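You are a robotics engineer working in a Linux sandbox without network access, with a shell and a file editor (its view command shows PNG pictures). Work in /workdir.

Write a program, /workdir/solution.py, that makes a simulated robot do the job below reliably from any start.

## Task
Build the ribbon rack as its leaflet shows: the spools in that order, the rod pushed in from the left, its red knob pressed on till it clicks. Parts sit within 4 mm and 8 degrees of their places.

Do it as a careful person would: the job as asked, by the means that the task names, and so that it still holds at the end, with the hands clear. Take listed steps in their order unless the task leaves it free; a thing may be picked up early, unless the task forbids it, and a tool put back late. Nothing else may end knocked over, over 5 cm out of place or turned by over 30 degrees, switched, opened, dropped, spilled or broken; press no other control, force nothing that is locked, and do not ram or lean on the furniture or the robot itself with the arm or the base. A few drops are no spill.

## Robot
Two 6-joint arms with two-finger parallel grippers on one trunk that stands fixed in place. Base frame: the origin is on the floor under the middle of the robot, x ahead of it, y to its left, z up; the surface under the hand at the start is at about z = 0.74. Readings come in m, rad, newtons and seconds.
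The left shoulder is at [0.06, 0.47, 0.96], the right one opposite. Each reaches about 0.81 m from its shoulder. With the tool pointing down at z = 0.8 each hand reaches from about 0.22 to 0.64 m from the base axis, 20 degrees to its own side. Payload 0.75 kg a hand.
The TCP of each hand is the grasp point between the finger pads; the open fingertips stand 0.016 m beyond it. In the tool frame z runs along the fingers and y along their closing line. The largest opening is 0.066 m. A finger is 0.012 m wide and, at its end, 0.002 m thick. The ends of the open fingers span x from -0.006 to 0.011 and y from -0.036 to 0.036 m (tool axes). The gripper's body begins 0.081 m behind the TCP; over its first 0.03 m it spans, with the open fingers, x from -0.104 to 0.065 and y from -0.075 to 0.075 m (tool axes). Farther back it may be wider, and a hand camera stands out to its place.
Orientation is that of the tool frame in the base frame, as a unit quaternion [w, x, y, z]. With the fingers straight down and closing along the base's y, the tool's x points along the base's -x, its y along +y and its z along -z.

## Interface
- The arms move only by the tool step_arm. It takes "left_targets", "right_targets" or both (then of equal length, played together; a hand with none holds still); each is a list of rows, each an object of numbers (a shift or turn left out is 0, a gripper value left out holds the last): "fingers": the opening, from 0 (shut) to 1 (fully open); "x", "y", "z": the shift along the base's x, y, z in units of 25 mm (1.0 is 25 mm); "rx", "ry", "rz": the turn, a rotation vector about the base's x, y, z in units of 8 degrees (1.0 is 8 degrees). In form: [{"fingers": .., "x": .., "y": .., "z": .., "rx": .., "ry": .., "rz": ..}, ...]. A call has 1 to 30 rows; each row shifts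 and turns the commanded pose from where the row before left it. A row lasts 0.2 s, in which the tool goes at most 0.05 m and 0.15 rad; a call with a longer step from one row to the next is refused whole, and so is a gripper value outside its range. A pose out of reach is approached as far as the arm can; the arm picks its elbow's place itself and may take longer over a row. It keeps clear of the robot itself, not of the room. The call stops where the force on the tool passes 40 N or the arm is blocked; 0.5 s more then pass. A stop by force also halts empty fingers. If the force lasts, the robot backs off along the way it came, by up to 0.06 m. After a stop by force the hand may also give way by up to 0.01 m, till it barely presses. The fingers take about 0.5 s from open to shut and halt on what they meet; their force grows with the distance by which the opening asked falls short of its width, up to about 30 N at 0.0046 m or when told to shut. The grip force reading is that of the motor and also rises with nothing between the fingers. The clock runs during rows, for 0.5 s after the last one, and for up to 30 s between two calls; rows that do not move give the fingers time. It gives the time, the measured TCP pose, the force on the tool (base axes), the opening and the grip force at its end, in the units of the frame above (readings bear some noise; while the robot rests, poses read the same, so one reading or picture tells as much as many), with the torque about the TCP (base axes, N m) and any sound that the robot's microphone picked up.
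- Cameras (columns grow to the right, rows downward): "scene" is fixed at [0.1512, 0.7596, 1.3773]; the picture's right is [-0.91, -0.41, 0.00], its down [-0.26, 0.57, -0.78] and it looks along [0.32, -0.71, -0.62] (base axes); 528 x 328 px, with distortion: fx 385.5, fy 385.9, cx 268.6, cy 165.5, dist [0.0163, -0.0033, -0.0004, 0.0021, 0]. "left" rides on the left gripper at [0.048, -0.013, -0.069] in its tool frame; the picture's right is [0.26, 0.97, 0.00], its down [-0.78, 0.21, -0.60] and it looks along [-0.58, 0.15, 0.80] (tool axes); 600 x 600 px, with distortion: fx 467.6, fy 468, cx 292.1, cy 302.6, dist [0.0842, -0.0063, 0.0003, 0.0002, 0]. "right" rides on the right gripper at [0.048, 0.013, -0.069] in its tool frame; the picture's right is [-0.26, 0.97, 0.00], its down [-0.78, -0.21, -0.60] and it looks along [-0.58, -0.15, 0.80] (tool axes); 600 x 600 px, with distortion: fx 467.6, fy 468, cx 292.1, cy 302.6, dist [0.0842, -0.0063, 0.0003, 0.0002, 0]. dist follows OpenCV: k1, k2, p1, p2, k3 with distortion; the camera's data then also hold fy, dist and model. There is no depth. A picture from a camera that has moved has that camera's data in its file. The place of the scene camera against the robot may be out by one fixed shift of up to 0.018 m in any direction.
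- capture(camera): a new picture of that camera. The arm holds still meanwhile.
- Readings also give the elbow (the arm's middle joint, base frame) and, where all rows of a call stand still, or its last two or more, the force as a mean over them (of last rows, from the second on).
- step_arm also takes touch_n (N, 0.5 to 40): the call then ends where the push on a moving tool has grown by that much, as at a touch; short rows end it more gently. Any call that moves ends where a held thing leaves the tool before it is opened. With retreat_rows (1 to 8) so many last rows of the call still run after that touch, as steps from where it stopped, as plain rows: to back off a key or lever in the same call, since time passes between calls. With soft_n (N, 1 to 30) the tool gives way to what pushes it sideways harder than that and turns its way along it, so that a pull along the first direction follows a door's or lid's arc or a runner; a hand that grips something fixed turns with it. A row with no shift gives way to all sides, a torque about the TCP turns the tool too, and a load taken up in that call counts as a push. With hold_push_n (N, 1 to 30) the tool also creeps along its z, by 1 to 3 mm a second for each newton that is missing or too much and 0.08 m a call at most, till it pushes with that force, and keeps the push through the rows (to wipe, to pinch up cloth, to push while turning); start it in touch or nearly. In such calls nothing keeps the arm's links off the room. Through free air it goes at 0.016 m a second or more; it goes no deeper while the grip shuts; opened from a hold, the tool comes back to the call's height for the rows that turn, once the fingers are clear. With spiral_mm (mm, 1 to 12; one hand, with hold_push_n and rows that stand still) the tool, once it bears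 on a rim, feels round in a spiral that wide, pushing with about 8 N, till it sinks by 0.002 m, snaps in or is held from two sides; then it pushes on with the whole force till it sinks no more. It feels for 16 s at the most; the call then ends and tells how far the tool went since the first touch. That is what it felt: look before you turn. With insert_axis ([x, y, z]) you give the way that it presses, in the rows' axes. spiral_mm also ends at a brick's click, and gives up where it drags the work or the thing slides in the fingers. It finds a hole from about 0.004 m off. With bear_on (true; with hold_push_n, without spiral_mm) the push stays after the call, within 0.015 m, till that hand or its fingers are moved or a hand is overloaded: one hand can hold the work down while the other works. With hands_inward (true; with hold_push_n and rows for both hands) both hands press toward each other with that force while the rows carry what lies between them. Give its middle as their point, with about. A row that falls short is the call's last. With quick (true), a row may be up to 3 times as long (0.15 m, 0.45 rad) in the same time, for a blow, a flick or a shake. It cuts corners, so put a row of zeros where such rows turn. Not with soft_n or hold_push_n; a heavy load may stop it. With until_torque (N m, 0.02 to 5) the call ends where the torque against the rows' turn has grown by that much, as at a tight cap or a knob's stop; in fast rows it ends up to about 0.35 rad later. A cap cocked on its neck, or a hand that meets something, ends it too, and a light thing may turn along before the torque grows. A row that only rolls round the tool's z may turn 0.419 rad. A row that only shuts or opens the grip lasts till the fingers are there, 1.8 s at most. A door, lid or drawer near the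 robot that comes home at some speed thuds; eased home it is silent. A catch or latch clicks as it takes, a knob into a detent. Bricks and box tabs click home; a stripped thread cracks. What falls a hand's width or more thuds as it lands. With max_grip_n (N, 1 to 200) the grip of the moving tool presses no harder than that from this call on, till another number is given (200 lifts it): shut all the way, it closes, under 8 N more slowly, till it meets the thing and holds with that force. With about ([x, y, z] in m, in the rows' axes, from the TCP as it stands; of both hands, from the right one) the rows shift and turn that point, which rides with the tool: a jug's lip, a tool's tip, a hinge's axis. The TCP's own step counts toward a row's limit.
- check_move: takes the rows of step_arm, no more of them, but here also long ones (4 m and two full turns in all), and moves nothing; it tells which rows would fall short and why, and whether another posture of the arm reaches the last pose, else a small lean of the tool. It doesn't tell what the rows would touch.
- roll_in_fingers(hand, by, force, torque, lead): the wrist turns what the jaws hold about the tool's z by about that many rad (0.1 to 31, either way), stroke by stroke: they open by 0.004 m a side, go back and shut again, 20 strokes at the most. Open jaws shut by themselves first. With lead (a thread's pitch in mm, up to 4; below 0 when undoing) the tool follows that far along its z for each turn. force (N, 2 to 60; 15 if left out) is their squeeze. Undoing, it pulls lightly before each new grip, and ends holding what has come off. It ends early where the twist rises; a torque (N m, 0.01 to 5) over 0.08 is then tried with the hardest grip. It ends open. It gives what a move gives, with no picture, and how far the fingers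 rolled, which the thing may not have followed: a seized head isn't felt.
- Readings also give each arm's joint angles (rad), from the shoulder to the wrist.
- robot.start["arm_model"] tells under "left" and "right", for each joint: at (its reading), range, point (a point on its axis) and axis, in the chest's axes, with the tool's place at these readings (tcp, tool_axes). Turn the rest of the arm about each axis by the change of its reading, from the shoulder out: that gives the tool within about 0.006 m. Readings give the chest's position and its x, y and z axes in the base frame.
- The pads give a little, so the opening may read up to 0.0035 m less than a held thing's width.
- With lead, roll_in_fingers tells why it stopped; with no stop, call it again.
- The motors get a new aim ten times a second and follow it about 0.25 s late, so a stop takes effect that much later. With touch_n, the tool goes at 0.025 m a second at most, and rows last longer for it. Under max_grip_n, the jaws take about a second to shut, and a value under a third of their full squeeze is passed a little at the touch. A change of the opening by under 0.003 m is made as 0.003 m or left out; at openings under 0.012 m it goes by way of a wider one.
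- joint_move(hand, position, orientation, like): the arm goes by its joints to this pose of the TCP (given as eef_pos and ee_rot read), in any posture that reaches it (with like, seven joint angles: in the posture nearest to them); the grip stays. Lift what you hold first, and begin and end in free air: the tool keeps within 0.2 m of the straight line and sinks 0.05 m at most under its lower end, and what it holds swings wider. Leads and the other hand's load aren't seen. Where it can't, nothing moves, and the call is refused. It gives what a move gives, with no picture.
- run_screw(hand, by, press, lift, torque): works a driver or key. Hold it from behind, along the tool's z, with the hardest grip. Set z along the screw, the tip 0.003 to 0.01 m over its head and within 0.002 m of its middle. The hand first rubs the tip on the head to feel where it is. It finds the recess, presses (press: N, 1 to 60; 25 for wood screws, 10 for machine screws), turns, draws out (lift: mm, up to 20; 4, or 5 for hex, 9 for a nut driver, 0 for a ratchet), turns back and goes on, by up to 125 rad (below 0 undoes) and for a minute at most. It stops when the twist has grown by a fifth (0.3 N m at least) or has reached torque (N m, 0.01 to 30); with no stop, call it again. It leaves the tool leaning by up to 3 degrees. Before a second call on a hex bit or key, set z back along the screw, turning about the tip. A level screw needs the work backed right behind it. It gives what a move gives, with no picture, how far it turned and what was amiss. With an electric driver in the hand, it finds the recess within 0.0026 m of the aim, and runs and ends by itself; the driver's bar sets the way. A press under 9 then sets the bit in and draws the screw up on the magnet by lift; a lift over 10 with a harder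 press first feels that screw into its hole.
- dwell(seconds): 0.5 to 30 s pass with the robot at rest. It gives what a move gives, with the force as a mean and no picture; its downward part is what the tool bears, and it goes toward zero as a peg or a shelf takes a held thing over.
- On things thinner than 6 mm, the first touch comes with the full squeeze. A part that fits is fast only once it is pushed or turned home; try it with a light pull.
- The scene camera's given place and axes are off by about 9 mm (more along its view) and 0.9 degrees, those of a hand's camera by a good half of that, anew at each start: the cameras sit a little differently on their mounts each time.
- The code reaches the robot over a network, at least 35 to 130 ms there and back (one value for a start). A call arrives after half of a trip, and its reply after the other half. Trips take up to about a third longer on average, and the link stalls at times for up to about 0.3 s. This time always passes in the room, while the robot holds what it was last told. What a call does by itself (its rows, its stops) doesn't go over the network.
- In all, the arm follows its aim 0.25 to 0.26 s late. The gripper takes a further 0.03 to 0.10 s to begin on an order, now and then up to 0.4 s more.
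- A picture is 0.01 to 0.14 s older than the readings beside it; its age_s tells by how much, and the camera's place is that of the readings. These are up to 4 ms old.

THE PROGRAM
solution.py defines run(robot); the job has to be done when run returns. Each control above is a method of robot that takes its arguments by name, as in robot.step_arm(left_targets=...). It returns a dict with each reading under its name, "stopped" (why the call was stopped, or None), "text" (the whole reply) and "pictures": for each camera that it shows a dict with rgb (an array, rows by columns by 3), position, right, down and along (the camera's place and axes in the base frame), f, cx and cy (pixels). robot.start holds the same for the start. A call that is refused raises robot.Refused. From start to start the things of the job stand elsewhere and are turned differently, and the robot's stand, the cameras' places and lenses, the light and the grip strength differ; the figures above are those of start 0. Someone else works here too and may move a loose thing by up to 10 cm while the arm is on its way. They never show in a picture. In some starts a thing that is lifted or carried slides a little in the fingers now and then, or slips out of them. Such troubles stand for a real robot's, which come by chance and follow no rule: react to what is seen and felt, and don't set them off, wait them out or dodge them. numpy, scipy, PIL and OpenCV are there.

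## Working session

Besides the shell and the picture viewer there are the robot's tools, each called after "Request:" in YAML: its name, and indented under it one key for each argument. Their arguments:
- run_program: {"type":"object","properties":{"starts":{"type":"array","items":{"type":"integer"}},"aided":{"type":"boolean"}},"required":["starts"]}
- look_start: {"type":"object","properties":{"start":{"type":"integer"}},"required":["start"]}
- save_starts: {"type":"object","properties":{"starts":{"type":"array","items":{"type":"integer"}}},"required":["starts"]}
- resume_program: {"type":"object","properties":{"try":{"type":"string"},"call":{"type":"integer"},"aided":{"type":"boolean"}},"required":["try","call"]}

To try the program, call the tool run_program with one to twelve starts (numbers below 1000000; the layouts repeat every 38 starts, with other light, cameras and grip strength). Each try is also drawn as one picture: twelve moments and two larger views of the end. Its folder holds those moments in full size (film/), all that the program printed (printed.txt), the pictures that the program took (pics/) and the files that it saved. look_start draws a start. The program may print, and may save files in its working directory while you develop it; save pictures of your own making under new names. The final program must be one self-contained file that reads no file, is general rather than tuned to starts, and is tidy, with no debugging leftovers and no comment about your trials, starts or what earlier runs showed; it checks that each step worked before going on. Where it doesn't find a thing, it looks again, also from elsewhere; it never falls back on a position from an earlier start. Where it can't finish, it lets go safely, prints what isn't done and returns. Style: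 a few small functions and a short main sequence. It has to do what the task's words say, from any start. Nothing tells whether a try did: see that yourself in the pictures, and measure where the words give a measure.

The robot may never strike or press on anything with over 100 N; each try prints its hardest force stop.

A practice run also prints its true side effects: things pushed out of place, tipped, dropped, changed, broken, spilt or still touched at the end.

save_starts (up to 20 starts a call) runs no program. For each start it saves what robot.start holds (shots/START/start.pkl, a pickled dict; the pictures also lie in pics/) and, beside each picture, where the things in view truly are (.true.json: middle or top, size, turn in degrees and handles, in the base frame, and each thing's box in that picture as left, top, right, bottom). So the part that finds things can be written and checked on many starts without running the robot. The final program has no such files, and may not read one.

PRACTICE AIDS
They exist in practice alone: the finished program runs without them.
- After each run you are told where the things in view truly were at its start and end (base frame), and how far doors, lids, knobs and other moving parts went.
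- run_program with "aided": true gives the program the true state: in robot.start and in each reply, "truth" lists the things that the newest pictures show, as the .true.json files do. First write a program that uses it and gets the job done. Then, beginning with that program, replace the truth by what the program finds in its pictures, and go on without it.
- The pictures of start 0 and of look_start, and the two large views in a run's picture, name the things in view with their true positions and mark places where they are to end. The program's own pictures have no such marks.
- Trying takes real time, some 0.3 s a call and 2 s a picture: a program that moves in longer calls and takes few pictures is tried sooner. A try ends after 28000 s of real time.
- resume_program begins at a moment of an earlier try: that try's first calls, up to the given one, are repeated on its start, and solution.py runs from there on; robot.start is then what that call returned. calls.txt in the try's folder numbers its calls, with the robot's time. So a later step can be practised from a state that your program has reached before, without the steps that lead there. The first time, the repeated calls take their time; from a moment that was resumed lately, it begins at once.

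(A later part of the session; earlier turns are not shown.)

```bash
cd /workdir; grep -n -A14 "== locate.*measuring" runs/024_start0/log.txt | cut -c1-190 | head -32; echo; grep -n -A70 "== locate.*right end" runs/024_start13/log.txt | cut -c1-170
```

```text
213:   == locate #174 t=264 measuring bar
214-   ov31 #176 l base             ok m 1.00 d 0.91 sh 0.39 step [-0.3  1.3  0.1  0.1 -0.  -0. ] at [488.2  95.7 762.4] yaw 90.0 ERR [-4.8  0.7  0.4] (yaw -90.0 tilt 0)
215-   ov31 #176 l left end plate   ok m 0.96 d 0.83 sh 0.27 step [ 0.   0.1 -0.1  0.3 -0.4 -0.1] at [482.  180.6 779. ] yaw 89.4 ERR [-5.   0.6  0. ] (yaw -90.0 tilt 0)
216-   ov31 #176 l right end plate  ok m 0.98 d 0.93 sh 0.51 step [ 0.1  0.1 -0.1 -0.1 -0.1 -0. ] at [482.2  10.4 779.1] yaw 90.5 ERR [-3.8  0.4  0.1] (yaw -90.0 tilt 0)
217-   ov31 #176 l pink spool       ok m 0.57 d 0.73 sh 0.50 step [-0.8 -0.4  0.1 -0.   0.  -0.1] at [ 443.3 -166.4  771.7] yaw 86.6 ERR [-4.7  1.6  0.7] (yaw 177.0 tilt 90)
218-   ov31 #176 l yellow spool     ok m 0.89 d 0.93 sh 0.78 step [ 0.2  0.   0.1  0.  -0.  -0. ] at [447.3 -94.8 771.7] yaw 86.8 ERR [-4.7  1.2  0.7] (yaw 177.0 tilt 90)
219-   ov31 #176 l purple spool     ok m 0.64 d 0.81 sh 0.68 step [-0.2 -0.1  0.1 -0.   0.  -0. ] at [ 445.1 -130.4  772.2] yaw 86.0 ERR [-4.9  1.6  1.2] (yaw 177.0 tilt 90)
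220-   ov31 #176 l knob             ok m 0.66 d 0.95 sh 0.21 step [ 0.1 -0.2  0.1 -0.  -0.  -0. ] at [447.2 240.9 751.2] yaw -74.7 ERR [-4.8  0.9  0.2] (yaw 175.0 tilt 90)
221-   ov31 #176 l measuring bar    ok m 0.97 d 0.98 sh 1.00 step [-0.   0.  -0.  -0.  -0.4  0. ] at [366.1  52.  749. ] yaw 111.4 ERR [-3.9  2.   0. ] (yaw 111.0 tilt 0)
222-   leg measuring bar left 0.0 False
223-   == grasp #176 t=269 left measuring bar w 0.01 tcp [367.  51. 764.] yaw -69 tilt 15 lean 0
224-   ov32 #178 l base             ok m 1.00 d 0.97 sh 0.13 step [ 0.6  1.4 -0.2  0.  -0.1  0.1] at [488.5  96.1 762.3] yaw 90.1 ERR [-4.5  1.1  0.3] (yaw -90.0 tilt 0)
225-   ov32 #178 l measuring bar    ok m 0.72 d 0.73 sh 0.63 step [ 0.3  0.1 -0.1  0.  -0.1  0. ] at [366.2  52.2 749. ] yaw 111.5 ERR [-3.8  2.2  0. ] (yaw 111.0 tilt 0)
226-   ov33 #180 l base             NO m 1.00 d 0.89 sh 0.03 step [ 0.1 -0.   0.  -0.  -0.   0. ] at [488.4  96.1 762.3] yaw 90.1 ERR [-4.6  1.1  0.3] (yaw -90.0 tilt 0)
227-   ov33 #180 l measuring bar    NO m 0.44 d 0.63 sh 0.60 step [-0.4  0.2 -0.4  0.1 -0.   0.5] at [366.2  52.2 749. ] yaw 111.5 ERR [-3.8  2.2  0. ] (yaw 111.0 tilt 0)
--
230:   == locate #186 t=285 measuring bar
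231-   ov34 #188 l base             ok m 1.00 d 0.92 sh 0.38 step [-0.8 -0.7  0.3 -0.1 -0.  -0.1] at [488.4  96.1 762.3] yaw 90.1 ERR [-4.6  1.1  0.3] (yaw -90.0 tilt 0)
232-   ov34 #188 l left end plate   ok m 0.96 d 0.72 sh 0.28 step [-0.  -0.  -0.1  0.  -0.1  0. ] at [482.  180.9 779. ] yaw 89.6 ERR [-5.   0.9  0. ] (yaw -90.0 tilt 0)
233-   ov34 #188 l right end plate  ok m 1.00 d 0.94 sh 0.54 step [ 0.1  0.  -0.1 -0.1 -0.  -0. ] at [482.6  10.7 778.9] yaw 90.5 ERR [-3.4  0.7 -0.1] (yaw -90.0 tilt 0)
234-   ov34 #188 l yellow spool     ok m 0.88 d 0.94 sh 0.78 step [ 0.1  0.   0.   0.  -0.   0. ] at [447.3 -94.7 771.7] yaw 86.8 ERR [-4.7  1.3  0.7] (yaw 177.0 tilt 90)
235-   ov34 #188 l purple spool     ok m 0.59 d 0.81 sh 0.68 step [-0.2 -0.   0.  -0.   0.  -0. ] at [ 445.  -130.3  772.2] yaw 86.0 ERR [-5.   1.7  1.2] (yaw 177.0 tilt 90)
236-   ov34 #188 l knob             ok m 0.69 d 0.98 sh 0.28 step [-0.   0.1 -0.  -0.   0.  -0. ] at [447.  241.  751.2] yaw -74.8 ERR [-5.   1.   0.2] (yaw 175.0 tilt 90)
237-   ov34 #188 l measuring bar    ok m 0.97 d 0.99 sh 1.00 step [-0.   0.  -0.  -0.  -0.4 -0. ] at [365.9  52.1 749. ] yaw 111.4 ERR [-4.1  2.1  0. ] (yaw 111.0 tilt 0)
238-   leg measuring bar left 0.0 False
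239-   == grasp #188 t=288 left measuring bar w 0.01 tcp [366.  51. 764.] yaw -69 tilt 15 lean 0
240-   ov35 #190 l base             ok m 1.00 d 0.98 sh 0.14 step [ 0.6  1.   0.   0.  -0.1  0.1] at [488.3  96.2 762.3] yaw 90.1 ERR [-4.7  1.2  0.3] (yaw -90.0 tilt 0)
241-   ov35 #190 l measuring bar    ok m 0.68 d 0.69 sh 0.60 step [ 0.4  0.2 -0.1  0.  -0.1  0.1] at [366.   52.4 749. ] yaw 111.5 ERR [-4.   2.4  0. ] (yaw 111.0 tilt 0)
242-   ov36 #192 l base             NO m 1.00 d 0.83 sh 0.03 step [ 0.2 -0.   0.2 -0.  -0.   0. ] at [488.2  96.2 762.3] yaw 90.1 ERR [-4.8  1.2  0.3] (yaw -90.0 tilt 0)
243-   ov36 #192 l measuring bar    NO m 0.53 d 0.67 sh 0.61 step [ 0.4 -0.5 -0.3 -0.  -0.2 -0. ] at [366.   52.4 749. ] yaw 111.5 ERR [-4.   2.4  0. ] (yaw 111.0 tilt 0)
244-Trouble: the measuring bar is not where it was expected
--

122:   == locate #95 t=172 right end plate
123-   ov20 #98 r base             ok m 0.99 d 0.84 sh 0.33 step [ 0.3 -0.6  1.3  0.  -0.2 -0.1] at [441.3 -49.7 762.2] yaw 90.8 ERR [-1.7  5.3  0.2] (yaw -90.0 tilt 0)
124-   ov20 #98 r left end plate   ok m 1.00 d 0.75 sh 0.57 step [ 0.2 -0.  -0.3  0.2  0.2 -0. ] at [434.   35.3 779.1] yaw 90.7 ERR [-3.   5.3  0.1] (yaw -90.0 tilt 0)
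125-   ov20 #98 r rod              ok m 0.95 d 0.93 sh 1.00 step [ 0.1 -0.1  0.2  0.1  0.  -0. ] at [262.2  37.9 747.3] yaw 111.7 ERR [-2.8  2.9 -0.7] (yaw 112.0 tilt 92)
126-   ov20 #98 r knob             ok m 1.00 d 0.88 sh 1.00 step [ 0.1  0.  -0.1 -0.  -0.   0.1] at [357.3  90.1 751. ] yaw -121.8 ERR [-3.7  5.1  0. ] (yaw 128.0 tilt 90
127-   ov21 #100 r base             ok m 1.00 d 0.87 sh 0.43 step [-0.1 -0.1 -0.2 -0.1 -0.   0. ] at [441.3 -49.6 762.2] yaw 90.8 ERR [-1.7  5.4  0.2] (yaw -90.0 tilt 0)
128-   ov21 #100 r left end plate   ok m 1.00 d 0.76 sh 0.26 step [ 0.  -0.  -0.1  0.  -0.   0. ] at [434.   35.3 779.1] yaw 90.8 ERR [-3.   5.3  0.1] (yaw -90.0 tilt 0)
129-   ov21 #100 r rod              ok m 0.94 d 0.94 sh 1.00 step [-0.2 -0.1 -0.   0.   0.  -0. ] at [262.1  37.9 747.3] yaw 111.7 ERR [-2.9  2.9 -0.7] (yaw 112.0 tilt 92
130-   ov21 #100 r knob             ok m 1.00 d 0.93 sh 1.00 step [-0.2  0.1 -0.  -0.  -0.  -0.1] at [357.3  89.9 751. ] yaw -121.9 ERR [-3.7  4.9  0. ] (yaw 128.0 tilt 9
131-   ov22 #102 r base             ok m 1.00 d 0.63 sh 0.14 step [-0.8  1.3  0.4  0.1  0.   0. ] at [441.5 -49.2 762.2] yaw 90.8 ERR [-1.5  5.8  0.2] (yaw -90.0 tilt 0)
132-   ov22 #102 r measuring bar    ok m 0.95 d 0.96 sh 0.92 step [-0.1 -0.2 -0.1 -0.  -0.   0. ] at [ 371.9 -376.5  749. ] yaw 178.4 ERR [ 2.9  4.5 -0. ] (yaw 178.0 tilt
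133-   ov22 #102 r pink spool       ok m 0.75 d 0.79 sh 0.78 step [-0.1 -0.1 -0.1 -0.1  0.   0.1] at [ 520.2 -286.1  771.3] yaw 73.2 ERR [1.2 6.9 0.3] (yaw 164.0 tilt 90)
134-   ov22 #102 r yellow spool     ok m 0.88 d 0.81 sh 0.76 step [ 0.1 -0.1  0.1  0.   0.  -0.1] at [ 539.8 -216.4  770.6] yaw -105.1 ERR [ 0.8  7.6 -0.4] (yaw 164.0 til
135-   ov22 #102 r teal spool       ok m 0.88 d 0.82 sh 0.76 step [0.1 0.1 0.  0.1 0.  0. ] at [ 510.8 -320.7  770.9] yaw -106.8 ERR [ 1.8  7.3 -0.1] (yaw 164.0 tilt 90)
136-   ov22 #102 r purple spool     ok m 0.95 d 0.64 sh 0.76 step [-0.1  0.1  0.1 -0.  -0.  -0.1] at [ 529.9 -250.8  771.3] yaw 72.8 ERR [0.9 8.2 0.3] (yaw 164.0 tilt 90)
137-   ov23 #105 l base             NO m 0.87 d 0.93 sh 0.12 step [-0.  -0.1 -0.  -0.   0.   0.1] at [441.6 -49.2 762.2] yaw 90.8 ERR [-1.4  5.8  0.2] (yaw -90.0 tilt 0)
138-   ov23 #105 l left end plate   NO m 1.00 d 0.97 sh 0.11 step [-0.4 -0.4  0.1  0.2 -0.1 -0. ] at [434.2  35.7 779.1] yaw 90.8 ERR [-2.8  5.7  0.1] (yaw -90.0 tilt 0)
139-   ov23 #105 l knob             ok m 1.00 d 1.00 sh 1.00 step [ 0.   0.5  0.1  0.   0.  -0.1] at [357.4  90.1 751.1] yaw -121.9 ERR [-3.6  5.1  0.1] (yaw 128.0 tilt 9
140-   ov24 #108 r base             ok m 1.00 d 0.84 sh 0.77 step [ 1.   0.2  1.4  0.1 -0.1 -0.1] at [441.5 -49.3 762.2] yaw 90.8
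141-   ov24 #108 r measuring bar    ok m 0.94 d 0.93 sh 1.00 step [ 0.2 -0.4 -0.1 -0.1 -0.2  0.1] at [ 372.1 -376.4  749. ] yaw 178.4 ERR [3.1 4.6 0. ] (yaw 178.0 tilt 0)
142-   ov24 #108 r rod              ok m 1.00 d 0.97 sh 0.52 step [ 0.2  0.1  0.2 -0.   0.  -0. ] at [262.3  38.  747.3] yaw 111.7 ERR [-2.7  3.  -0.7] (yaw 112.0 tilt 92
143-   ov24 #108 r right end plate  ok m 1.00 d 0.81 sh 0.83 step [-0.  -0.  -0.  -0.3  0.4 -0. ] at [ 248.2 -313.4  779.1] yaw 81.3 ERR [2.2 2.6 0.1] (yaw -100.0 tilt 0)
144-   ov25 #110 r base             ok m 1.00 d 0.93 sh 0.14 step [-0.8  0.1 -0.6 -0.   0.1  0. ] at [441.5 -49.2 762.2] yaw 90.8
145-   ov25 #110 r measuring bar    ok m 0.51 d 0.94 sh 1.00 step [-0.5  0.3  0.2 -0.  -0.  -0. ] at [ 372.4 -376.4  749. ] yaw 178.5 ERR [3.4 4.6 0. ] (yaw 178.0 tilt 0)
146-   ov25 #110 r right end plate  ok m 1.00 d 1.00 sh 0.76 step [-0.   0.  -0.6  0.  -0.7  0. ] at [ 248.8 -313.4  778.3] yaw 81.3 ERR [ 2.8  2.6 -0.7] (yaw -100.0 tilt
147-   leg right end plate right 0.1 False
148-   == grasp #110 t=218 right right end plate w 0.01 tcp [ 269. -316.  816.] yaw -9 tilt 6 lean -0
149-   ov26 #112 r right end plate  ok m 0.92 d 0.96 sh 0.50 step [ 0.1  0.2 -0.3  0.2  0.3  0.1] at [ 249.  -313.2  778.2] yaw 81.4 ERR [ 3.   2.8 -0.8] (yaw -100.0 tilt
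150-   ov27 #114 r right end plate  ok m 0.96 d 0.90 sh 0.49 step [ 0.2 -0.1 -0.1  0.1  0.2  0.1] at [ 249.1 -313.4  778.2] yaw 81.5 ERR [ 3.1  2.6 -0.8] (yaw -100.0 tilt
151-   feed [-2.4  0.7 31.3]
152-   feed [-2.7  0.  27.9]
153-   feed [-2.3  0.4 24.8]
154-   feed [-2.3  0.6 22.1]
155-   feed [-1.7  1.1 18.7]
156-   feed [-1.3 -0.8 15.9]
157-   feed [-2.2 -1.1 11.4]
158-   feed [-1.5 -0.8  9.9]
159-   feed [-1.5 -0.4  6.1]
160-   feed [-0.7  0.5  3.1]
161-   feed [1.3 1.4 1.2]
162-   gripped 0.0095 [-1.7  0.1 -0.5 -0.  -0.2  0.4]
163-   == put #127 t=236 right right end plate tcp [ 459. -134.  817.] yaw 1 tilt 5 lean -0
164-   ov28 #129 r base             ok m 1.00 d 0.88 sh 0.28 step [ 0.1 -1.3 -1.5 -0.2  0.2 -0. ] at [441.6 -49.  762.2] yaw 90.9 ERR [-1.4  6.   0.2] (yaw -90.0 tilt 0)
165-   ov28 #129 r right end plate  NO m 0.50 d 0.62 sh 0.40 step [ 0.4  0.4  0.   0.5 -0.9 -0.4] at [ 438.9 -130.1  849.2] yaw 90.9 ERR [-1.1  5.9 11.2] (yaw -90.0 tilt 
166-   ov28 #129 r right end plate  NO m 0.42 d 0.60 sh 0.40 step [ 0.6  0.4 -1.6  0.5 -6.  -0.1] at [ 438.9 -130.1  849.2] yaw 90.9 ERR [-1.1  5.9 11.2] (yaw -90.0 tilt 
167-   ov29 #131 r base             ok m 1.00 d 0.87 sh 0.32 step [ 0.1  0.  -0.1 -0.   0.1  0.1] at [441.8 -48.9 762.2] yaw 90.9 ERR [-1.2  6.1  0.2] (yaw -90.0 tilt 0)
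168-   ov29 #131 r right end plate  NO m 0.44 d 0.63 sh 0.40 step [ 0.9 -0.  -3.3 -0.6 -2.7 -0.1] at [ 437.  -133.4  811.2] yaw 90.8 ERR [-1.   5.6 11.2] (yaw -90.0 tilt 
169-   ov29 #131 r right end plate  ok m 0.84 d 0.79 sh 0.43 step [  1.5  -0.4 -11.9  -0.5  -1.4   0. ] at [ 438.8 -133.9  798.9] yaw 90.8 ERR [ 0.8  5.1 -1.1] (yaw -90.0
170-   feed [ 1.8  0.2 22.2]
171-   feed [-1.7 -1.8 19.8]
172-   feed [-2.4 -2.1 17.2]
173-   feed [-1.1 -0.1 15.8]
174-   feed [ 0.6  0.3 15.2]
175-   feed [ 2.1  1.1 14.5]
176-   feed [ 5.   2.5 13.3]
177-   feed [ 6.9  2.  12.3]
178-   feed [ 9.3  0.2 10.6]
179-   feed [ 9.8 -0.4 10.2]
180-   feed [ 9.9 -0.5 10. ]
181-   feed [10.  -0.5  9.9]
182-held up right end plate [10.1 -0.7  7.8]
183-   feed [ 9.3 -6.2  3.8]
184-   feed [ 6.2 -3.6  4.9]
185-   feed [ 5.7 -2.5  5.2]
186-   feed [ 6.6 -1.8  4.9]
187-   feed [ 6.6 -1.7  4.7]
188-   ov30 #150 r base             NO m 0.21 d 0.20 sh 0.30 step [-0.8 -0.2 -0.3  0.   0.  -0.3] at [441.8 -49.  762.2] yaw 90.9 ERR [-2.2  8.   0.2] (yaw -93.0 tilt 0)
189-   ov30 #150 r right end plate  NO m 0.27 d 0.48 sh 0.32 step [-1.2 -0.3  0.4  0.1  0.8  0.2] at [ 443.3 -135.7  781.4] yaw 90.4 ERR [  7.3   5.3 -12.6] (yaw -91.0 ti
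190-   ov30 #150 r right end plate  ok m 0.63 d 0.76 sh 0.30 step [-4.2  0.1  4.7  0.2  8.5  0.2] at [ 437.4 -135.7  788.9] yaw 90.6 ERR [ 1.4  5.3 -5.1] (yaw -91.0 tilt 
191-   down [ 2.2 -1.9  7.1]
192-not seated right end plate [ 2.2 -1.9  7.1]
```

```bash
cd /workdir; cat runs/024_start8/printed.txt | cut -c1-150 | head -40; grep -n "==" runs/024_start8/log.txt | cut -c1-120 | head -70
```

```text
not seated measuring bar [2.4 0.4 2.2]
held up pink spool [0.6 0.4 6.5]
not seated purple spool [3.8 0.7 1.9]
rod caught 82 [ 4.3 93.  -1.7]
rod caught 82 [ 6.8 93.5 -1. ]
rod caught 82 [ 4.9 93.4  1.7]
Trouble: the rod catches on its way
Trouble: not in place: measuring bar
held up measuring bar [-2.1 -0.1 24.3]
!! 612 step_arm stopped in row 2 (left hand): it sank and bears again, or is held from two sides; the commanded pose is now the measured one ['the lef
not seated measuring bar [-0.9 -0.9 20.2]
held up measuring bar [-1.4 -0.5 20.3]
!! 637 step_arm stopped in row 2 (left hand): it sank and bears again, or is held from two sides; the commanded pose is now the measured one ['the lef
not seated measuring bar [-0.3  6.3 -5.1]
not seated measuring bar [ 0.4 -3.5  1.3]
held up measuring bar [-2.7 -1.3 30.6]
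!! 675 step_arm stopped in row 2 (left hand): it sank and bears again, or is held from two sides; the commanded pose is now the measured one ['the lef
not seated measuring bar [-2.9  0.1 19. ]
Trouble: the measuring bar does not go into its place
not seated measuring bar [ 0.6 -2.9  3.7]
held up measuring bar [-1.6 -1.1 20.7]
!! 776 step_arm stopped in row 2 (left hand): it sank and bears again, or is held from two sides; the commanded pose is now the measured one ['the lef
not seated measuring bar [-3.7  0.3 15.7]
Trouble: the base was not found
calls 842 clock 1408.2 real 2818 cpu 247
Traceback (most recent call last):
  File "solution.py", line 1413, in run
    build(bench)
    ~~~~~^^^^^^^
  File "solution.py", line 1405, in build
    {ROD: thread, KNOB: press}.get(part.kind, put)(bench, fetch(bench, part))
    ~~~~~~~~~~~~~~~~~~~~~~~~~~~~~~~~~~~~~~~~~~~~~~^^^^^^^^^^^^^^^^^^^^^^^^^^^
  File "solution.py", line 1551, in g
    return f(*a, **k)
  File "solution.py", line 1244, in put
    approach(bench, leg, 0, 0, rim + 50)
    ~~~~~~~~^^^^^^^^^^^^^^^^^^^^^^^^^^^^
  File "solution.py", line 1234, in approach
    bench.locate(bench.base)
    ~~~~~~~~~~~~^^^^^^^^^^^^
10:   == locate #3 t=14 base
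50:   == locate #19 t=84 left end plate
60:   == grasp #22 t=93 right left end plate w 0.01 tcp [ 325. -340.  816.] yaw 8 tilt 15 lean -0
78:   == put #42 t=116 right left end plate tcp [405.  34. 816.] yaw 1 tilt 15 lean -0
96:   == verify #61 t=140 
99:   == locate #63 t=142 right end plate
108:   == grasp #65 t=146 right right end plate w 0.01 tcp [ 320. -294.  816.] yaw 7 tilt 10 lean 0
123:   == put #82 t=165 right right end plate tcp [ 407. -136.  816.] yaw 0 tilt 10 lean -0
147:   == verify #107 t=191 
151:   == locate #109 t=194 measuring bar
159:   == grasp #111 t=200 right measuring bar w 0.01 tcp [ 272. -142.  764.] yaw 113 tilt 15 lean 0
179:   == put #131 t=222 right measuring bar tcp [355. -51. 791.] yaw 90 tilt 15 lean -0
232:   == verify #180 t=270 
237:   == locate #182 t=275 pink spool
244:   == grasp #184 t=279 right pink spool w 0.02 tcp [ 463. -268.  800.] yaw 9 tilt 10 lean -0
262:   == put #204 t=298 right pink spool tcp [408.   3. 819.] yaw -0 tilt 10 lean -0
292:   == verify #232 t=343 
298:   == locate #234 t=345 yellow spool
306:   == grasp #236 t=349 right yellow spool w 0.02 tcp [ 451. -197.  800.] yaw 10 tilt 10 lean 0
324:   == put #254 t=368 right yellow spool tcp [404. -31. 820.] yaw -1 tilt 10 lean -0
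352:   == verify #278 t=393 
359:   == locate #280 t=396 teal spool
363:   == grasp #282 t=400 right teal spool w 0.02 tcp [ 468. -303.  800.] yaw 9 tilt 10 lean -1
379:   == put #300 t=418 right teal spool tcp [406. -67. 820.] yaw -1 tilt 5 lean -0
404:   == verify #322 t=443 
412:   == locate #324 t=445 purple spool
416:   == grasp #326 t=449 right purple spool w 0.02 tcp [ 457. -232.  800.] yaw 9 tilt 10 lean 0
433:   == put #345 t=468 right purple spool tcp [ 401. -103.  821.] yaw 179 tilt 5 lean 0
502:   == verify #391 t=519 
511:   == locate #394 t=527 rod
516:   == grasp #397 t=538 left rod w 0.007200000000000001 tcp [230. 122. 760.] yaw -78 tilt -2 lean -12
533:   == set_down #416 t=562 left rod tcp [570. 232. 760.] yaw 15 tilt -2 lean -12
538:   == grasp #426 t=579 left rod w 0.022 tcp [462. 200. 764.] yaw 15 tilt 23 lean -0
555:   == thread #445 t=600 left rod tcp [406.  51. 804.] yaw -91 tilt 25 lean 0
658:   == recover #481 t=658 
659:   == set_down #483 t=663 left rod tcp [459. 114. 764.] yaw -76 tilt 42 lean -0
665:   == locate #493 t=678 rod
676:   == grasp #495 t=683 left rod w 0.022 tcp [461. 108. 764.] yaw -84 tilt 23 lean 0
694:   == thread #514 t=706 left rod tcp [383.  26. 803.] yaw -81 tilt 25 lean -0
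806:   == verify #553 t=762 
824:   == recover #564 t=794 
826:   == grasp #567 t=802 left measuring bar w 0.01 tcp [347. -80. 789.] yaw -84 tilt 29 lean 6
854:   == put #586 t=824 left measuring bar tcp [346. -80. 792.] yaw -81 tilt 30 lean 0
859:   == locate #588 t=828 base
864:   == locate #594 t=855 base
952:   == locate #661 t=969 base
980:   == recover #682 t=1018 
981:   == set_down #683 t=1019 left measuring bar tcp [ 280. -126.  761.] yaw -90 tilt 47 lean 0
988:   == locate #693 t=1034 measuring bar
1045:   == grasp #710 t=1105 left measuring bar w 0.01 tcp [ 280. -127.  764.] yaw -90 tilt 30 lean 0
1065:   == put #730 t=1129 left measuring bar tcp [348. -73. 792.] yaw -89 tilt 30 lean 0
1100:   == locate #754 t=1154 base
1143:   == locate #785 t=1215 base
1162:   == recover #837 t=1397 
1163:   == set_down #838 t=1401 left measuring bar tcp [ 280. -124.  768.] yaw -90 tilt 42 lean -0
```

View /workdir/runs/024_start8/film.png

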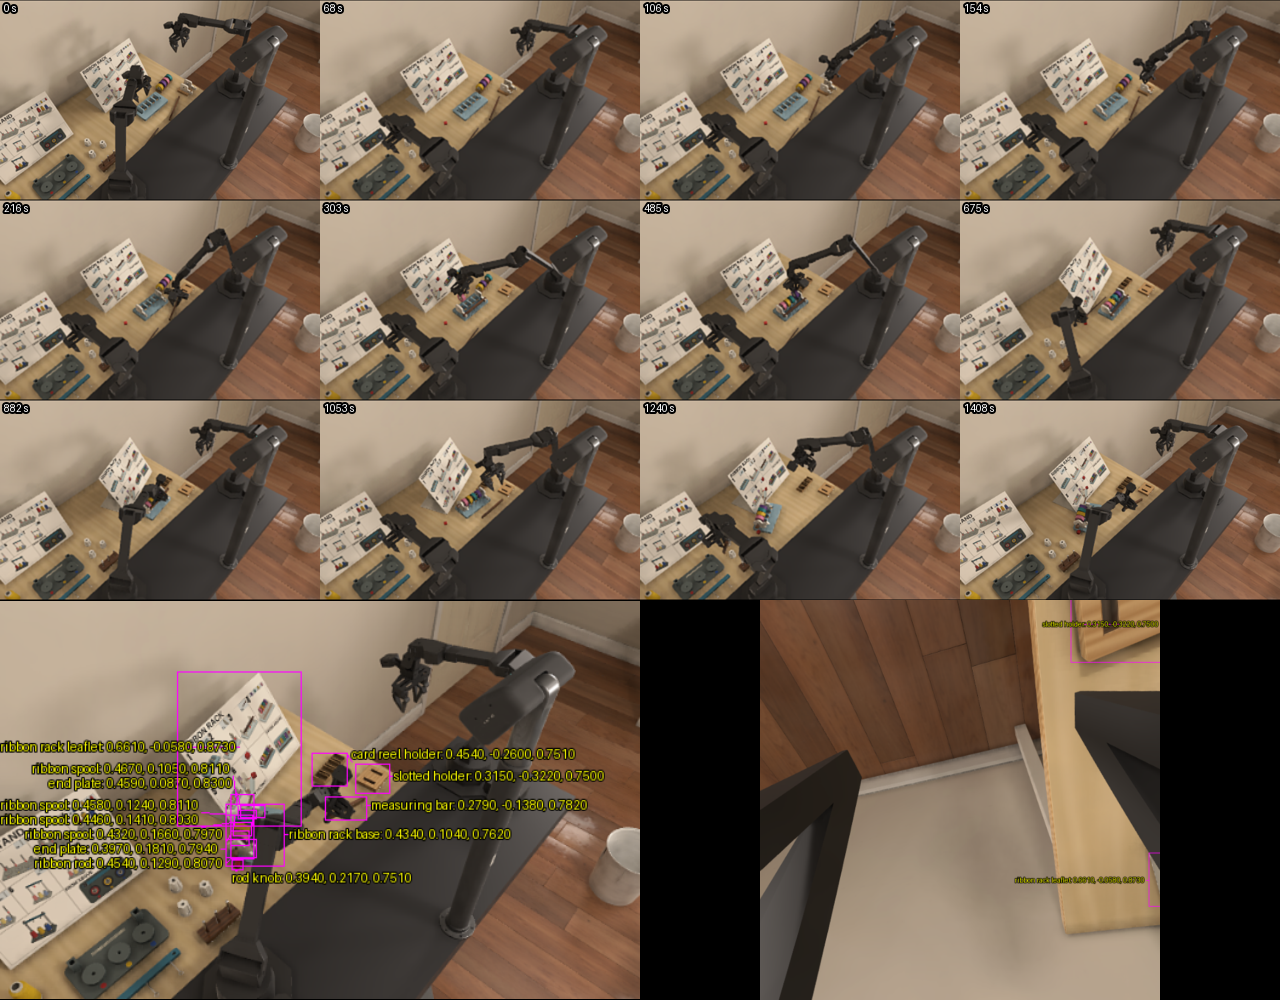

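```bash
cd /workdir; sed -n '379,403p;555,657p' runs/024_start8/log.txt | grep -v "feed" | grep -v " end plate\|measuring" | cut -c1-175
```

```text
   == put #300 t=418 right teal spool tcp [406. -67. 820.] yaw -1 tilt 5 lean -0
   ov51 #302 r base             ok m 1.00 d 0.86 sh 0.26 step [ 0.5 -0.2 -1.  -0.   0.  -0.1] at [392.7 -48.8 762. ] yaw 89.2 ERR [ 3.7  3.2 -0. ] (yaw -91.0 tilt 0)
   ov51 #302 r pink spool       ok m 0.96 d 0.95 sh 0.40 step [ 0.5 -0.1 -0.3  0.1  0.  -0. ] at [405.2   4.9 791.1] yaw 88.9 ERR [3.2 3.9 0.1] (yaw -1.0 tilt 90)
   ov51 #302 r yellow spool     ok m 0.97 d 0.90 sh 0.54 step [-0.1  0.3  0.6 -0.  -0.   0.1] at [404.5 -30.2 791.4] yaw 89.2 ERR [3.5 3.8 0.4] (yaw -2.0 tilt 90)
   ov51 #302 r teal spool       NO m 0.38 d 0.41 sh 0.81 step [ 0.4  0.5 -0.5  0.9  0.  -0.4] at [405.9 -65.2 864.1] yaw 89.6 ERR [ 4.9  2.8 10.1] (yaw 155.0 tilt 93)
   ov51 #302 r teal spool       NO m 0.40 d 0.58 sh 0.77 step [-1.5  0.6 -7.3  1.   0.   0.1] at [405.9 -65.2 864.1] yaw 89.6 ERR [ 4.9  2.8 10.1] (yaw 155.0 tilt 93)
   ov52 #304 r yellow spool     ok m 0.85 d 0.89 sh 0.49 step [ 0.1 -0.   0.3 -0.   0.  -0.1] at [404.4 -30.2 791.6] yaw 89.1 ERR [3.4 3.8 0.6] (yaw -2.0 tilt 90)
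   ov52 #304 r teal spool       ok m 0.85 d 0.85 sh 0.72 step [ -0.4   0.6 -10.9   1.    0.   -0.6] at [402.3 -67.2 814.8] yaw 88.1 ERR [ 3.3  2.8 -0.2] (yaw 157.0 tilt 93)
   ov53 #318 r teal spool       ok m 0.80 d 0.90 sh 0.61 step [-0.1 -0.2  0.1 -0.1 -0.   0.1] at [405.8 -66.  791.3] yaw 89.3 ERR [ 3.8  4.  -0.7] (yaw 178.0 tilt 90)
   down [1.6 0.9 0.2]
   == thread #445 t=600 left rod tcp [406.  51. 804.] yaw -91 tilt 25 lean 0
   ov72 #448 l base             NO m 0.17 d 0.39 sh 0.10 step [-6.6 -1.6 -0.5  0.   0.3 -0.5] at [393. -48. 762.] yaw 89.4
   ov72 #448 l rod              NO m 0.05 d 0.26 sh 0.91 step [ 0.1 -0.2 -0.4 -0.4 -0.   0.3] at [416.5 183.9 800.2] yaw 91.1 ERR [ 5.5  4.9 23.2] (yaw 83.0 tilt 103)
   ov72 #448 l rod              NO m 0.07 d 0.30 sh 0.91 step [ 0.1 -1.1 -1.3  0.1  0.   0. ] at [416.5 183.9 800.2] yaw 91.1 ERR [ 5.5  4.9 23.2] (yaw 83.0 tilt 103)
   ov73 #450 r base             NO m 0.19 d 0.42 sh 0.43 step [-2.6 -2.2 -1.7 -0.3  0.1  0.8] at [392.3 -48.2 762. ] yaw 89.7
   ov73 #450 r pink spool       ok m 0.75 d 0.74 sh 0.85 step [-4.  -0.4 -3.2 -0.2  0.2  1. ] at [403.3   5.8 791.1] yaw 90.3 ERR [10.3  6.8  0.1] (yaw 3.0 tilt 90)
   ov73 #450 r yellow spool     ok m 0.67 d 0.62 sh 0.61 step [-0.1 -0.7  0.4 -0.1 -0.1  0.6] at [403.4 -30.  791.4] yaw 90.5 ERR [8.4 5.  0.4] (yaw -177.0 tilt 90)
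   ov73 #450 r teal spool       NO m 0.48 d 0.57 sh 0.77 step [-0.2 -0.5  0.1  0.2 -0.   0.2] at [404.  -65.7 791.5] yaw 90.5 ERR [7.  5.3 0.5] (yaw -177.0 tilt 90)
   ov73 #450 r purple spool     NO m 0.18 d 0.59 sh 0.57 step [ 0.1 -0.3  0.1 -0.3 -0.   0.3] at [ 403.6 -101.9  791.5] yaw 90.4 ERR [4.6 5.1 0.5] (yaw 3.0 tilt 90)
   ov73 #450 r rod              ok m 0.93 d 0.91 sh 1.00 step [ 0.6 -0.2  1.3 13.8 -0.  -0.3] at [416.  186.2 778.2] yaw 91.1 ERR [6.  6.2 2.2] (yaw 84.0 tilt 103)
   ov74 #451 l rod              ok m 0.23 d 0.97 sh 0.92 step [ 0.  -0.3 -1.2 -0.2 -0.1  1. ] at [416.3 186.5 776.1] yaw 91.7 ERR [6.3 6.5 0.1] (yaw 84.0 tilt 103)
   ov75 #453 r base             NO m 0.35 d 0.46 sh 0.40 step [-0.5 -1.1  0.7 -0.  -0.1  0.8] at [392.2 -49.1 762. ] yaw 90.6
   ov75 #453 r pink spool       ok m 0.86 d 0.81 sh 0.85 step [-0.1  0.1  0.1  0.1 -0.   0.3] at [402.8   5.1 791.4] yaw 91.2 ERR [9.8 6.1 0.4] (yaw 3.0 tilt 90)
   ov75 #453 r yellow spool     ok m 0.78 d 0.61 sh 0.62 step [-0.  -0.2  0.3 -0.1 -0.   0.3] at [403.8 -30.7 791.5] yaw 91.4 ERR [8.8 4.3 0.5] (yaw -177.0 tilt 90)
   ov75 #453 r teal spool       NO m 0.55 d 0.62 sh 0.79 step [-0.2 -0.5 -0.1  0.1 -0.   0.1] at [404.9 -66.3 791.5] yaw 91.3 ERR [7.9 4.7 0.5] (yaw -177.0 tilt 90)
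   ov75 #453 r purple spool     NO m 0.37 d 0.60 sh 0.54 step [ 0.5  0.2  0.4  0.2 -0.   0.6] at [ 405.1 -102.5  791.6] yaw 91.2 ERR [6.1 4.5 0.6] (yaw 3.0 tilt 90)
   ov75 #453 r rod              ok m 0.93 d 0.88 sh 1.00 step [ 0.4  0.7  1.2  0.3 -0.  -0. ] at [400.5 170.  788.6] yaw 90.1 ERR [ 8.5  7.  -1.4] (yaw -79.0 tilt 89)
   ov76 #454 l rod              ok m 0.17 d 0.70 sh 0.92 step [-0.1 -0.1 -0.5 -0.  -0.   0.1] at [399.2 170.5 788.7] yaw 90.1 ERR [ 7.2  7.5 -1.3] (yaw -81.0 tilt 89)
   ov77 #456 r base             ok m 0.69 d 0.71 sh 0.39 step [ 0.4 -1.2  1.  -0.1 -0.1  1.9] at [392.4 -50.5 762. ] yaw 92.8
   ov77 #456 r pink spool       ok m 0.93 d 0.80 sh 0.85 step [-0.1  0.   0.3  0.   0.  -0. ] at [400.8   4.1 791.3] yaw 92.7 ERR [7.8 5.1 0.3] (yaw 3.0 tilt 90)
   ov77 #456 r yellow spool     ok m 0.83 d 0.74 sh 0.61 step [-0.1  0.1  0.   0.1 -0.  -0. ] at [402.9 -31.2 791.3] yaw 92.7 ERR [7.9 3.8 0.3] (yaw -177.0 tilt 90)
   ov77 #456 r teal spool       ok m 0.73 d 0.68 sh 0.84 step [ 0.1 -0.2  0.   0.  -0.   0.2] at [405.5 -67.1 791.3] yaw 93.3 ERR [8.5 3.9 0.3] (yaw -177.0 tilt 90)
   ov77 #456 r purple spool     ok m 0.92 d 0.89 sh 0.51 step [-0.   0.2  0.6  0.2 -0.   0.1] at [ 406.6 -103.   792. ] yaw 93.2 ERR [7.6 4.  1. ] (yaw 3.0 tilt 90)
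   ov77 #456 r rod              ok m 0.95 d 0.90 sh 1.00 step [ 0.2  0.   0.2  0.1 -0.  -0. ] at [399.1 162.  790. ] yaw 90.8 ERR [ 8.1  7.  -2. ] (yaw -99.0 tilt 89)
   entry [-0.3 -6.3 -0.2  0.   0.   0. ]
   ov78 #466 r base             ok m 0.92 d 0.89 sh 0.41 step [-0.  -0.4  0.4  0.  -0.1  0.7] at [392.2 -51.  762. ] yaw 93.8
   ov78 #466 r pink spool       ok m 0.95 d 0.67 sh 0.85 step [-0.1  0.3  0.2  0.  -0.   0. ] at [400.4   3.3 791.3] yaw 93.1 ERR [7.4 4.3 0.3] (yaw 3.0 tilt 90)
   ov78 #466 r yellow spool     ok m 0.80 d 0.57 sh 0.60 step [-0.1  0.2  0.1 -0.  -0.  -0. ] at [402.6 -31.9 791.3] yaw 93.1 ERR [7.6 3.1 0.3] (yaw -177.0 tilt 90)
   ov78 #466 r teal spool       ok m 0.98 d 0.79 sh 0.71 step [ 0.   0.1 -0.   0.   0.   0. ] at [405.7 -67.8 791.2] yaw 93.7 ERR [8.7 3.2 0.2] (yaw -177.0 tilt 90)
   ov78 #466 r purple spool     ok m 0.95 d 0.76 sh 0.49 step [-0.   0.1 -0.  -0.   0.   0. ] at [ 407.1 -103.6  791.9] yaw 93.6 ERR [8.1 3.4 0.9] (yaw 3.0 tilt 90)
   ov78 #466 r rod              ok m 0.90 d 0.88 sh 0.88 step [ 0.1 -0.6 -0.3  1.3 -0.  -0. ] at [396.6 135.2 788.8] yaw 93.7 ERR [ 9.6  7.2 -3.2] (yaw -88.0 tilt 90)
   out 180 [  3.7 182.8   0.3] at [392.4 -51.3 762. ] yaw 93.6
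   ov79 #468 r base             ok m 0.91 d 0.89 sh 0.38 step [-0.1  0.3  0.2  0.  -0.1  0.2] at [392.2 -51.1 762.1] yaw 93.8
   ov79 #468 r pink spool       ok m 0.95 d 0.68 sh 0.85 step [-0.   0.1  0.2  0.  -0.   0. ] at [400.2   3.3 791.3] yaw 93.2 ERR [7.2 4.3 0.3] (yaw 3.0 tilt 90)
   ov79 #468 r yellow spool     ok m 0.77 d 0.60 sh 0.60 step [-0.2  0.1  0.  -0.  -0.  -0. ] at [402.4 -32.  791.3] yaw 93.2 ERR [7.4 3.  0.3] (yaw -177.0 tilt 90)
   ov79 #468 r teal spool       ok m 0.98 d 0.78 sh 0.72 step [ 0.  0. -0.  0.  0.  0.] at [405.7 -67.9 791.2] yaw 93.8 ERR [8.7 3.1 0.2] (yaw -177.0 tilt 90)
   ov79 #468 r purple spool     ok m 0.95 d 0.76 sh 0.48 step [0.  0.1 0.  0.  0.  0. ] at [ 407.1 -103.6  791.9] yaw 93.7 ERR [8.1 3.4 0.9] (yaw 3.0 tilt 90)
   ov79 #468 r rod              ok m 0.90 d 0.90 sh 0.80 step [ 0.1 -0.3 -0.2  1.1 -0.   0. ] at [397.1 106.8 788.8] yaw 94.0 ERR [10.1  6.8 -4.2] (yaw -57.0 tilt 90)
   out 154 [  2.5 154.4  -0.1] at [392.4 -51.3 762.1] yaw 93.7
   ov80 #471 r base             ok m 0.96 d 0.89 sh 0.48 step [-1.6  0.4  1.1  0.  -0.1  1.1] at [390.1 -52.  762.1] yaw 94.7 ERR [7.1 3.  0.1] (yaw -86.0 tilt 0)
   ov80 #471 r pink spool       ok m 0.94 d 0.74 sh 0.78 step [-0.3  0.1  0.1  0.  -0.   0. ] at [396.4   2.5 791.4] yaw 94.3 ERR [ 7.4  3.5 -0.6] (yaw 4.0 tilt 90)
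   ov80 #471 r yellow spool     ok m 0.82 d 0.83 sh 0.81 step [ 0.1 -0.1 -0.2  0.   0.  -0.1] at [399.6 -32.7 791. ] yaw 94.2 ERR [ 8.6  4.3 -2. ] (yaw 23.0 tilt 92)
   ov80 #471 r teal spool       ok m 0.90 d 0.78 sh 0.84 step [-0.4  0.4  0.5 -0.1 -0.  -0. ] at [403.  -68.2 791.6] yaw 94.8 ERR [7.  2.8 0.6] (yaw -176.0 tilt 90)
   ov80 #471 r purple spool     ok m 0.96 d 0.80 sh 0.87 step [-0.2  0.2  0.1 -0.   0.  -0.1] at [ 405.2 -103.9  792. ] yaw 94.6 ERR [7.2 3.1 1. ] (yaw 4.0 tilt 90)
   ov80 #471 r rod              ok m 0.88 d 0.86 sh 0.61 step [-0.7  0.6 -0.2  1.4 -0.   0.1] at [395.9  68.5 789.5] yaw 93.6 ERR [ 9.9  6.5 -4.5] (yaw -44.0 tilt 90)
   out 118 [  5.4 116.7   0.8] at [390.  -52.2 762.1] yaw 94.6 ERR [7.  2.8 0.1] (yaw -86.0 tilt 0)
   ov81 #473 r base             ok m 0.98 d 0.90 sh 0.47 step [-1.5 -6.9  0.2 -0.  -0.   0.4] at [388.9 -59.3 762.1] yaw 95.0 ERR [6.9 2.7 0.1] (yaw -85.0 tilt 0)
   ov81 #473 r pink spool       ok m 0.96 d 0.75 sh 0.78 step [-0.2  0.1  0.1  0.  -0.   0. ] at [395.1  -4.5 791.5] yaw 94.5 ERR [ 7.1  3.5 -0.5] (yaw 5.0 tilt 90)
   ov81 #473 r yellow spool     ok m 0.78 d 0.75 sh 0.79 step [ 0.1 -0.2 -0.3  0.1  0.  -0.1] at [398.8 -39.7 790.7] yaw 94.4 ERR [ 9.8  5.3 -2.3] (yaw 39.0 tilt 93)
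   ov81 #473 r teal spool       NO m 0.39 d 0.39 sh 0.82 step [ 0.  0.  0. -0. -0.  0.] at [402.2 -75.4 791.6] yaw 95.1 ERR [ 7.2  5.6 -0.4] (yaw 136.0 tilt 97)
   ov81 #473 r purple spool     ok m 1.00 d 0.72 sh 0.75 step [-0.1  0.1  0.  -0.   0.  -0.1] at [ 404.5 -111.   792. ] yaw 94.9 ERR [6.5 3.  1. ] (yaw 5.0 tilt 90)
   ov81 #473 r rod              ok m 0.78 d 0.81 sh 0.54 step [ 0.  -0.2 -0.1  0.2 -0.   0.1] at [396.5  38.  788.4] yaw 94.9 ERR [11.5  7.  -5.6] (yaw -103.0 tilt 89)
   out 82 [ 4.3 93.  -1.7] at [388.9 -59.2 762.1] yaw 95.0 ERR [6.9 2.8 0.1] (yaw -85.0 tilt 0)
rod caught 82 [ 4.3 93.  -1.7]
   ov82 #476 r base             ok m 0.97 d 0.84 sh 0.46 step [-1.7 -7.6  0.  -0.   0.   1.7] at [387.8 -66.9 762.1] yaw 96.7 ERR [7.8 2.1 0.1] (yaw -84.0 tilt 0)
   ov82 #476 r pink spool       NO m 0.43 d 0.41 sh 0.80 step [-0.2  0.1  0.  -0.   0.   0. ] at [392.2 -11.7 791.5] yaw 96.2 ERR [11.2  3.3 -3.5] (yaw -160.0 tilt 88)
   ov82 #476 r yellow spool     NO m 0.22 d 0.24 sh 0.81 step [-0.  0. -0.  0.  0.  0.] at [396.9 -46.8 790.7] yaw 96.1 ERR [13.9  3.2 -5.3] (yaw -160.0 tilt 88)
   ov82 #476 r teal spool       NO m 0.42 d 0.42 sh 0.83 step [ 0.1 -0.1  0.  -0.  -0.  -0. ] at [401.3 -82.3 791.5] yaw 96.8 ERR [ 6.3  5.7 -0.5] (yaw 143.0 tilt 98)
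   ov82 #476 r purple spool     ok m 0.95 d 0.73 sh 0.67 step [-0.  0. -0.  0.  0. -0.] at [ 404.7 -117.9  792. ] yaw 96.6 ERR [6.7 3.1 1. ] (yaw 6.0 tilt 90)
   ov82 #476 r rod              ok m 0.77 d 0.79 sh 0.56 step [ 0.1 -0.   0.2 -0.  -0.   0. ] at [391.7  31.2 789.5] yaw 94.8 ERR [11.7  6.2 -6.5] (yaw -94.0 tilt 88)
   out 82 [ 6.8 93.5 -1. ] at [387.6 -66.6 762.1] yaw 96.7 ERR [7.6 2.4 0.1] (yaw -84.0 tilt 0)
rod caught 82 [ 6.8 93.5 -1. ]
   ov83 #479 r base             ok m 0.96 d 0.84 sh 0.45 step [-1.1 -7.5 -0.  -0.   0.   1.2] at [387.4 -74.1 762.1] yaw 97.8 ERR [7.4 2.9 0.1] (yaw -82.0 tilt 0)
   ov83 #479 r pink spool       NO m 0.54 d 0.43 sh 0.80 step [-0.1  0.1  0.  -0.   0.   0. ] at [390.8 -19.  791.5] yaw 97.3 ERR [10.8  3.  -4.5] (yaw -163.0 tilt 89)
   ov83 #479 r yellow spool     NO m 0.27 d 0.26 sh 0.81 step [-0.1  0.2  0.  -0.   0.   0.1] at [396.1 -54.  790.7] yaw 97.2 ERR [14.1  4.  -6.3] (yaw -166.0 tilt 89)
   ov83 #479 r teal spool       NO m 0.40 d 0.38 sh 0.83 step [ 0.1 -0.1 -0.  -0.  -0.  -0. ] at [401.3 -89.4 791.5] yaw 97.9 ERR [ 7.3  5.6 -0.5] (yaw 145.0 tilt 98)
   ov83 #479 r purple spool     ok m 0.96 d 0.85 sh 0.69 step [ 0.  -0.   0.  -0.1 -0.  -0. ] at [ 405.3 -125.   792. ] yaw 97.6 ERR [7.3 3.  1. ] (yaw 8.0 tilt 90)
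   ov83 #479 r rod              ok m 0.81 d 0.80 sh 0.58 step [-0.1 -0.2  0.1  1.2 -0.  -0. ] at [388.9  23.6 790.8] yaw 96.7 ERR [11.9  6.6 -7.2] (yaw -107.0 tilt 89)
   out 82 [ 4.9 93.4  1.7] at [387.2 -74.  762.1] yaw 97.8 ERR [7.2 3.  0.1] (yaw -82.0 tilt 0)
rod caught 82 [ 4.9 93.4  1.7]
Trouble: the rod catches on its way
```

```bash
cd /workdir; sed -n '694,826p' runs/024_start8/log.txt | grep "out \|entry\|measuring\|==\|Trouble" | cut -c1-175
```

```text
   == thread #514 t=706 left rod tcp [383.  26. 803.] yaw -81 tilt 25 lean -0
   ov90 #518 r measuring bar    ok m 0.92 d 0.82 sh 0.72 step [-0.2  0.2  0.1 -0.  -0.1  0. ] at [347.6 -80.  775.1] yaw 99.1 ERR [ 9.6  3.  -1.9] (yaw -81.0 tilt 3)
   ov92 #521 r measuring bar    ok m 0.92 d 0.81 sh 0.72 step [-0.1  0.2  0.   0.  -0.1 -0. ] at [347.5 -79.7 775.1] yaw 99.0 ERR [ 9.5  3.3 -1.9] (yaw -81.0 tilt 3)
   ov94 #524 r measuring bar    ok m 0.95 d 0.82 sh 0.72 step [-0.1  0.2  0.   0.  -0.1 -0. ] at [347.5 -79.5 775.1] yaw 99.0 ERR [ 9.5  3.5 -1.9] (yaw -81.0 tilt 3)
   entry [-0.  -7.2  1.8  0.1  0.  -0.5]
   ov95 #536 r measuring bar    ok m 1.00 d 0.85 sh 0.71 step [-0.3 -0.2 -0.2 -0.  -0.   0.1] at [347.6 -79.9 775. ] yaw 99.0 ERR [ 9.6  4.1 -2. ] (yaw -81.0 tilt 3)
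   out 180 [  0.3 182.7   0.1] at [386.5 -73.9 762. ] yaw 99.1
   ov96 #538 r measuring bar    ok m 0.99 d 0.86 sh 0.71 step [-0.2 -0.1 -0.1 -0.  -0.1  0. ] at [347.9 -80.  775. ] yaw 99.1 ERR [ 8.9  4.  -1. ] (yaw -81.0 tilt 1)
   out 154 [ -0.3 154.5   0.5] at [387.  -74.1 762. ] yaw 99.1
   ov97 #541 r measuring bar    ok m 0.99 d 0.86 sh 0.92 step [-0.2 -0.2  0.   0.1 -0.1 -0. ] at [347.9 -81.1 775. ] yaw 99.2 ERR [ 8.9  2.9 -1. ] (yaw -81.0 tilt 1)
   out 118 [  0.5 118.7   0.4] at [386.8 -74.8 762. ] yaw 99.2 ERR [7.8 2.2 0. ] (yaw -81.0 tilt 0)
   ov98 #543 r measuring bar    ok m 0.98 d 0.88 sh 0.92 step [-0.2 -0.2 -0.   0.  -0.1 -0. ] at [347.9 -81.1 775. ] yaw 99.2 ERR [ 8.9  2.9 -1. ] (yaw -81.0 tilt 1)
   out 82 [ 0.7 81.9  0.6] at [386.8 -74.8 762. ] yaw 99.2 ERR [7.8 2.2 0. ] (yaw -81.0 tilt 0)
   ov99 #545 r measuring bar    ok m 0.98 d 0.89 sh 0.92 step [-0.2 -0.2 -0.   0.  -0.1 -0.1] at [348.  -81.1 774.9] yaw 99.2 ERR [ 9.   2.9 -1.1] (yaw -81.0 tilt 0)
   out 46 [ 0.3 47.5 -0. ] at [387. -75. 762.] yaw 99.1 ERR [8. 2. 0.] (yaw -81.0 tilt 0)
   ov100 #547 r measuring bar    ok m 0.99 d 0.89 sh 0.91 step [ 0.1  0.   0.   0.  -0.1 -0.1] at [348.2 -81.1 774.9] yaw 99.1 ERR [ 9.2  2.9 -1.1] (yaw -81.0 tilt 0)
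   out 10 [0.9 9.1 0.1] at [387.1 -75.  762. ] yaw 99.1 ERR [8.1 2.  0. ] (yaw -81.0 tilt 0)
   ov101 #549 r measuring bar    ok m 0.98 d 0.87 sh 0.91 step [-0.   0.  -0.   0.  -0.1 -0.1] at [348.4 -81.2 774.9] yaw 99.1 ERR [ 9.4  2.8 -1.1] (yaw -81.0 tilt 0)
   out -1 [-0.3 -0.4 -0.2] at [387.2 -75.2 762. ] yaw 99.1 ERR [8.2 1.8 0. ] (yaw -81.0 tilt 0)
   == verify #553 t=762 
   ov102 #556 r measuring bar    ok m 0.97 d 0.97 sh 0.73 step [ 0.5 -0.  -0.2 -0.1 -1.9  0.2] at [348.4 -80.8 774.8] yaw 99.3 ERR [ 9.4  2.2 -1.2] (yaw -81.0 tilt 0)
   ov103 #559 l measuring bar    ok m 0.89 d 0.91 sh 0.90 step [-0.2 -0.4 -0.2  0.8 -0.9  0. ] at [348.2 -82.6 774.8] yaw 99.4 ERR [ 9.2  0.4 -1.2] (yaw -81.0 tilt 0)
   ov104 #562 r measuring bar    ok m 0.90 d 0.91 sh 0.90 step [ 0.8  0.3 -0.6  0.3 -2.5  0.1] at [349.2 -82.1 774.4] yaw 99.5 ERR [10.2  0.9 -1.6] (yaw -81.0 tilt 0)
   ov105 #564 r measuring bar    ok m 0.95 d 0.95 sh 0.83 step [-0.6 -0.3 -0.2 -0.1  1.1 -0.1] at [348.6 -81.3 774.2] yaw 99.3 ERR [ 9.6  1.7 -1.8] (yaw -81.0 tilt 0)
Trouble: not in place: measuring bar
   == recover #564 t=794 
   leg measuring bar left 5.0 False
   == grasp #567 t=802 left measuring bar w 0.01 tcp [347. -80. 789.] yaw -84 tilt 29 lean 6
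```

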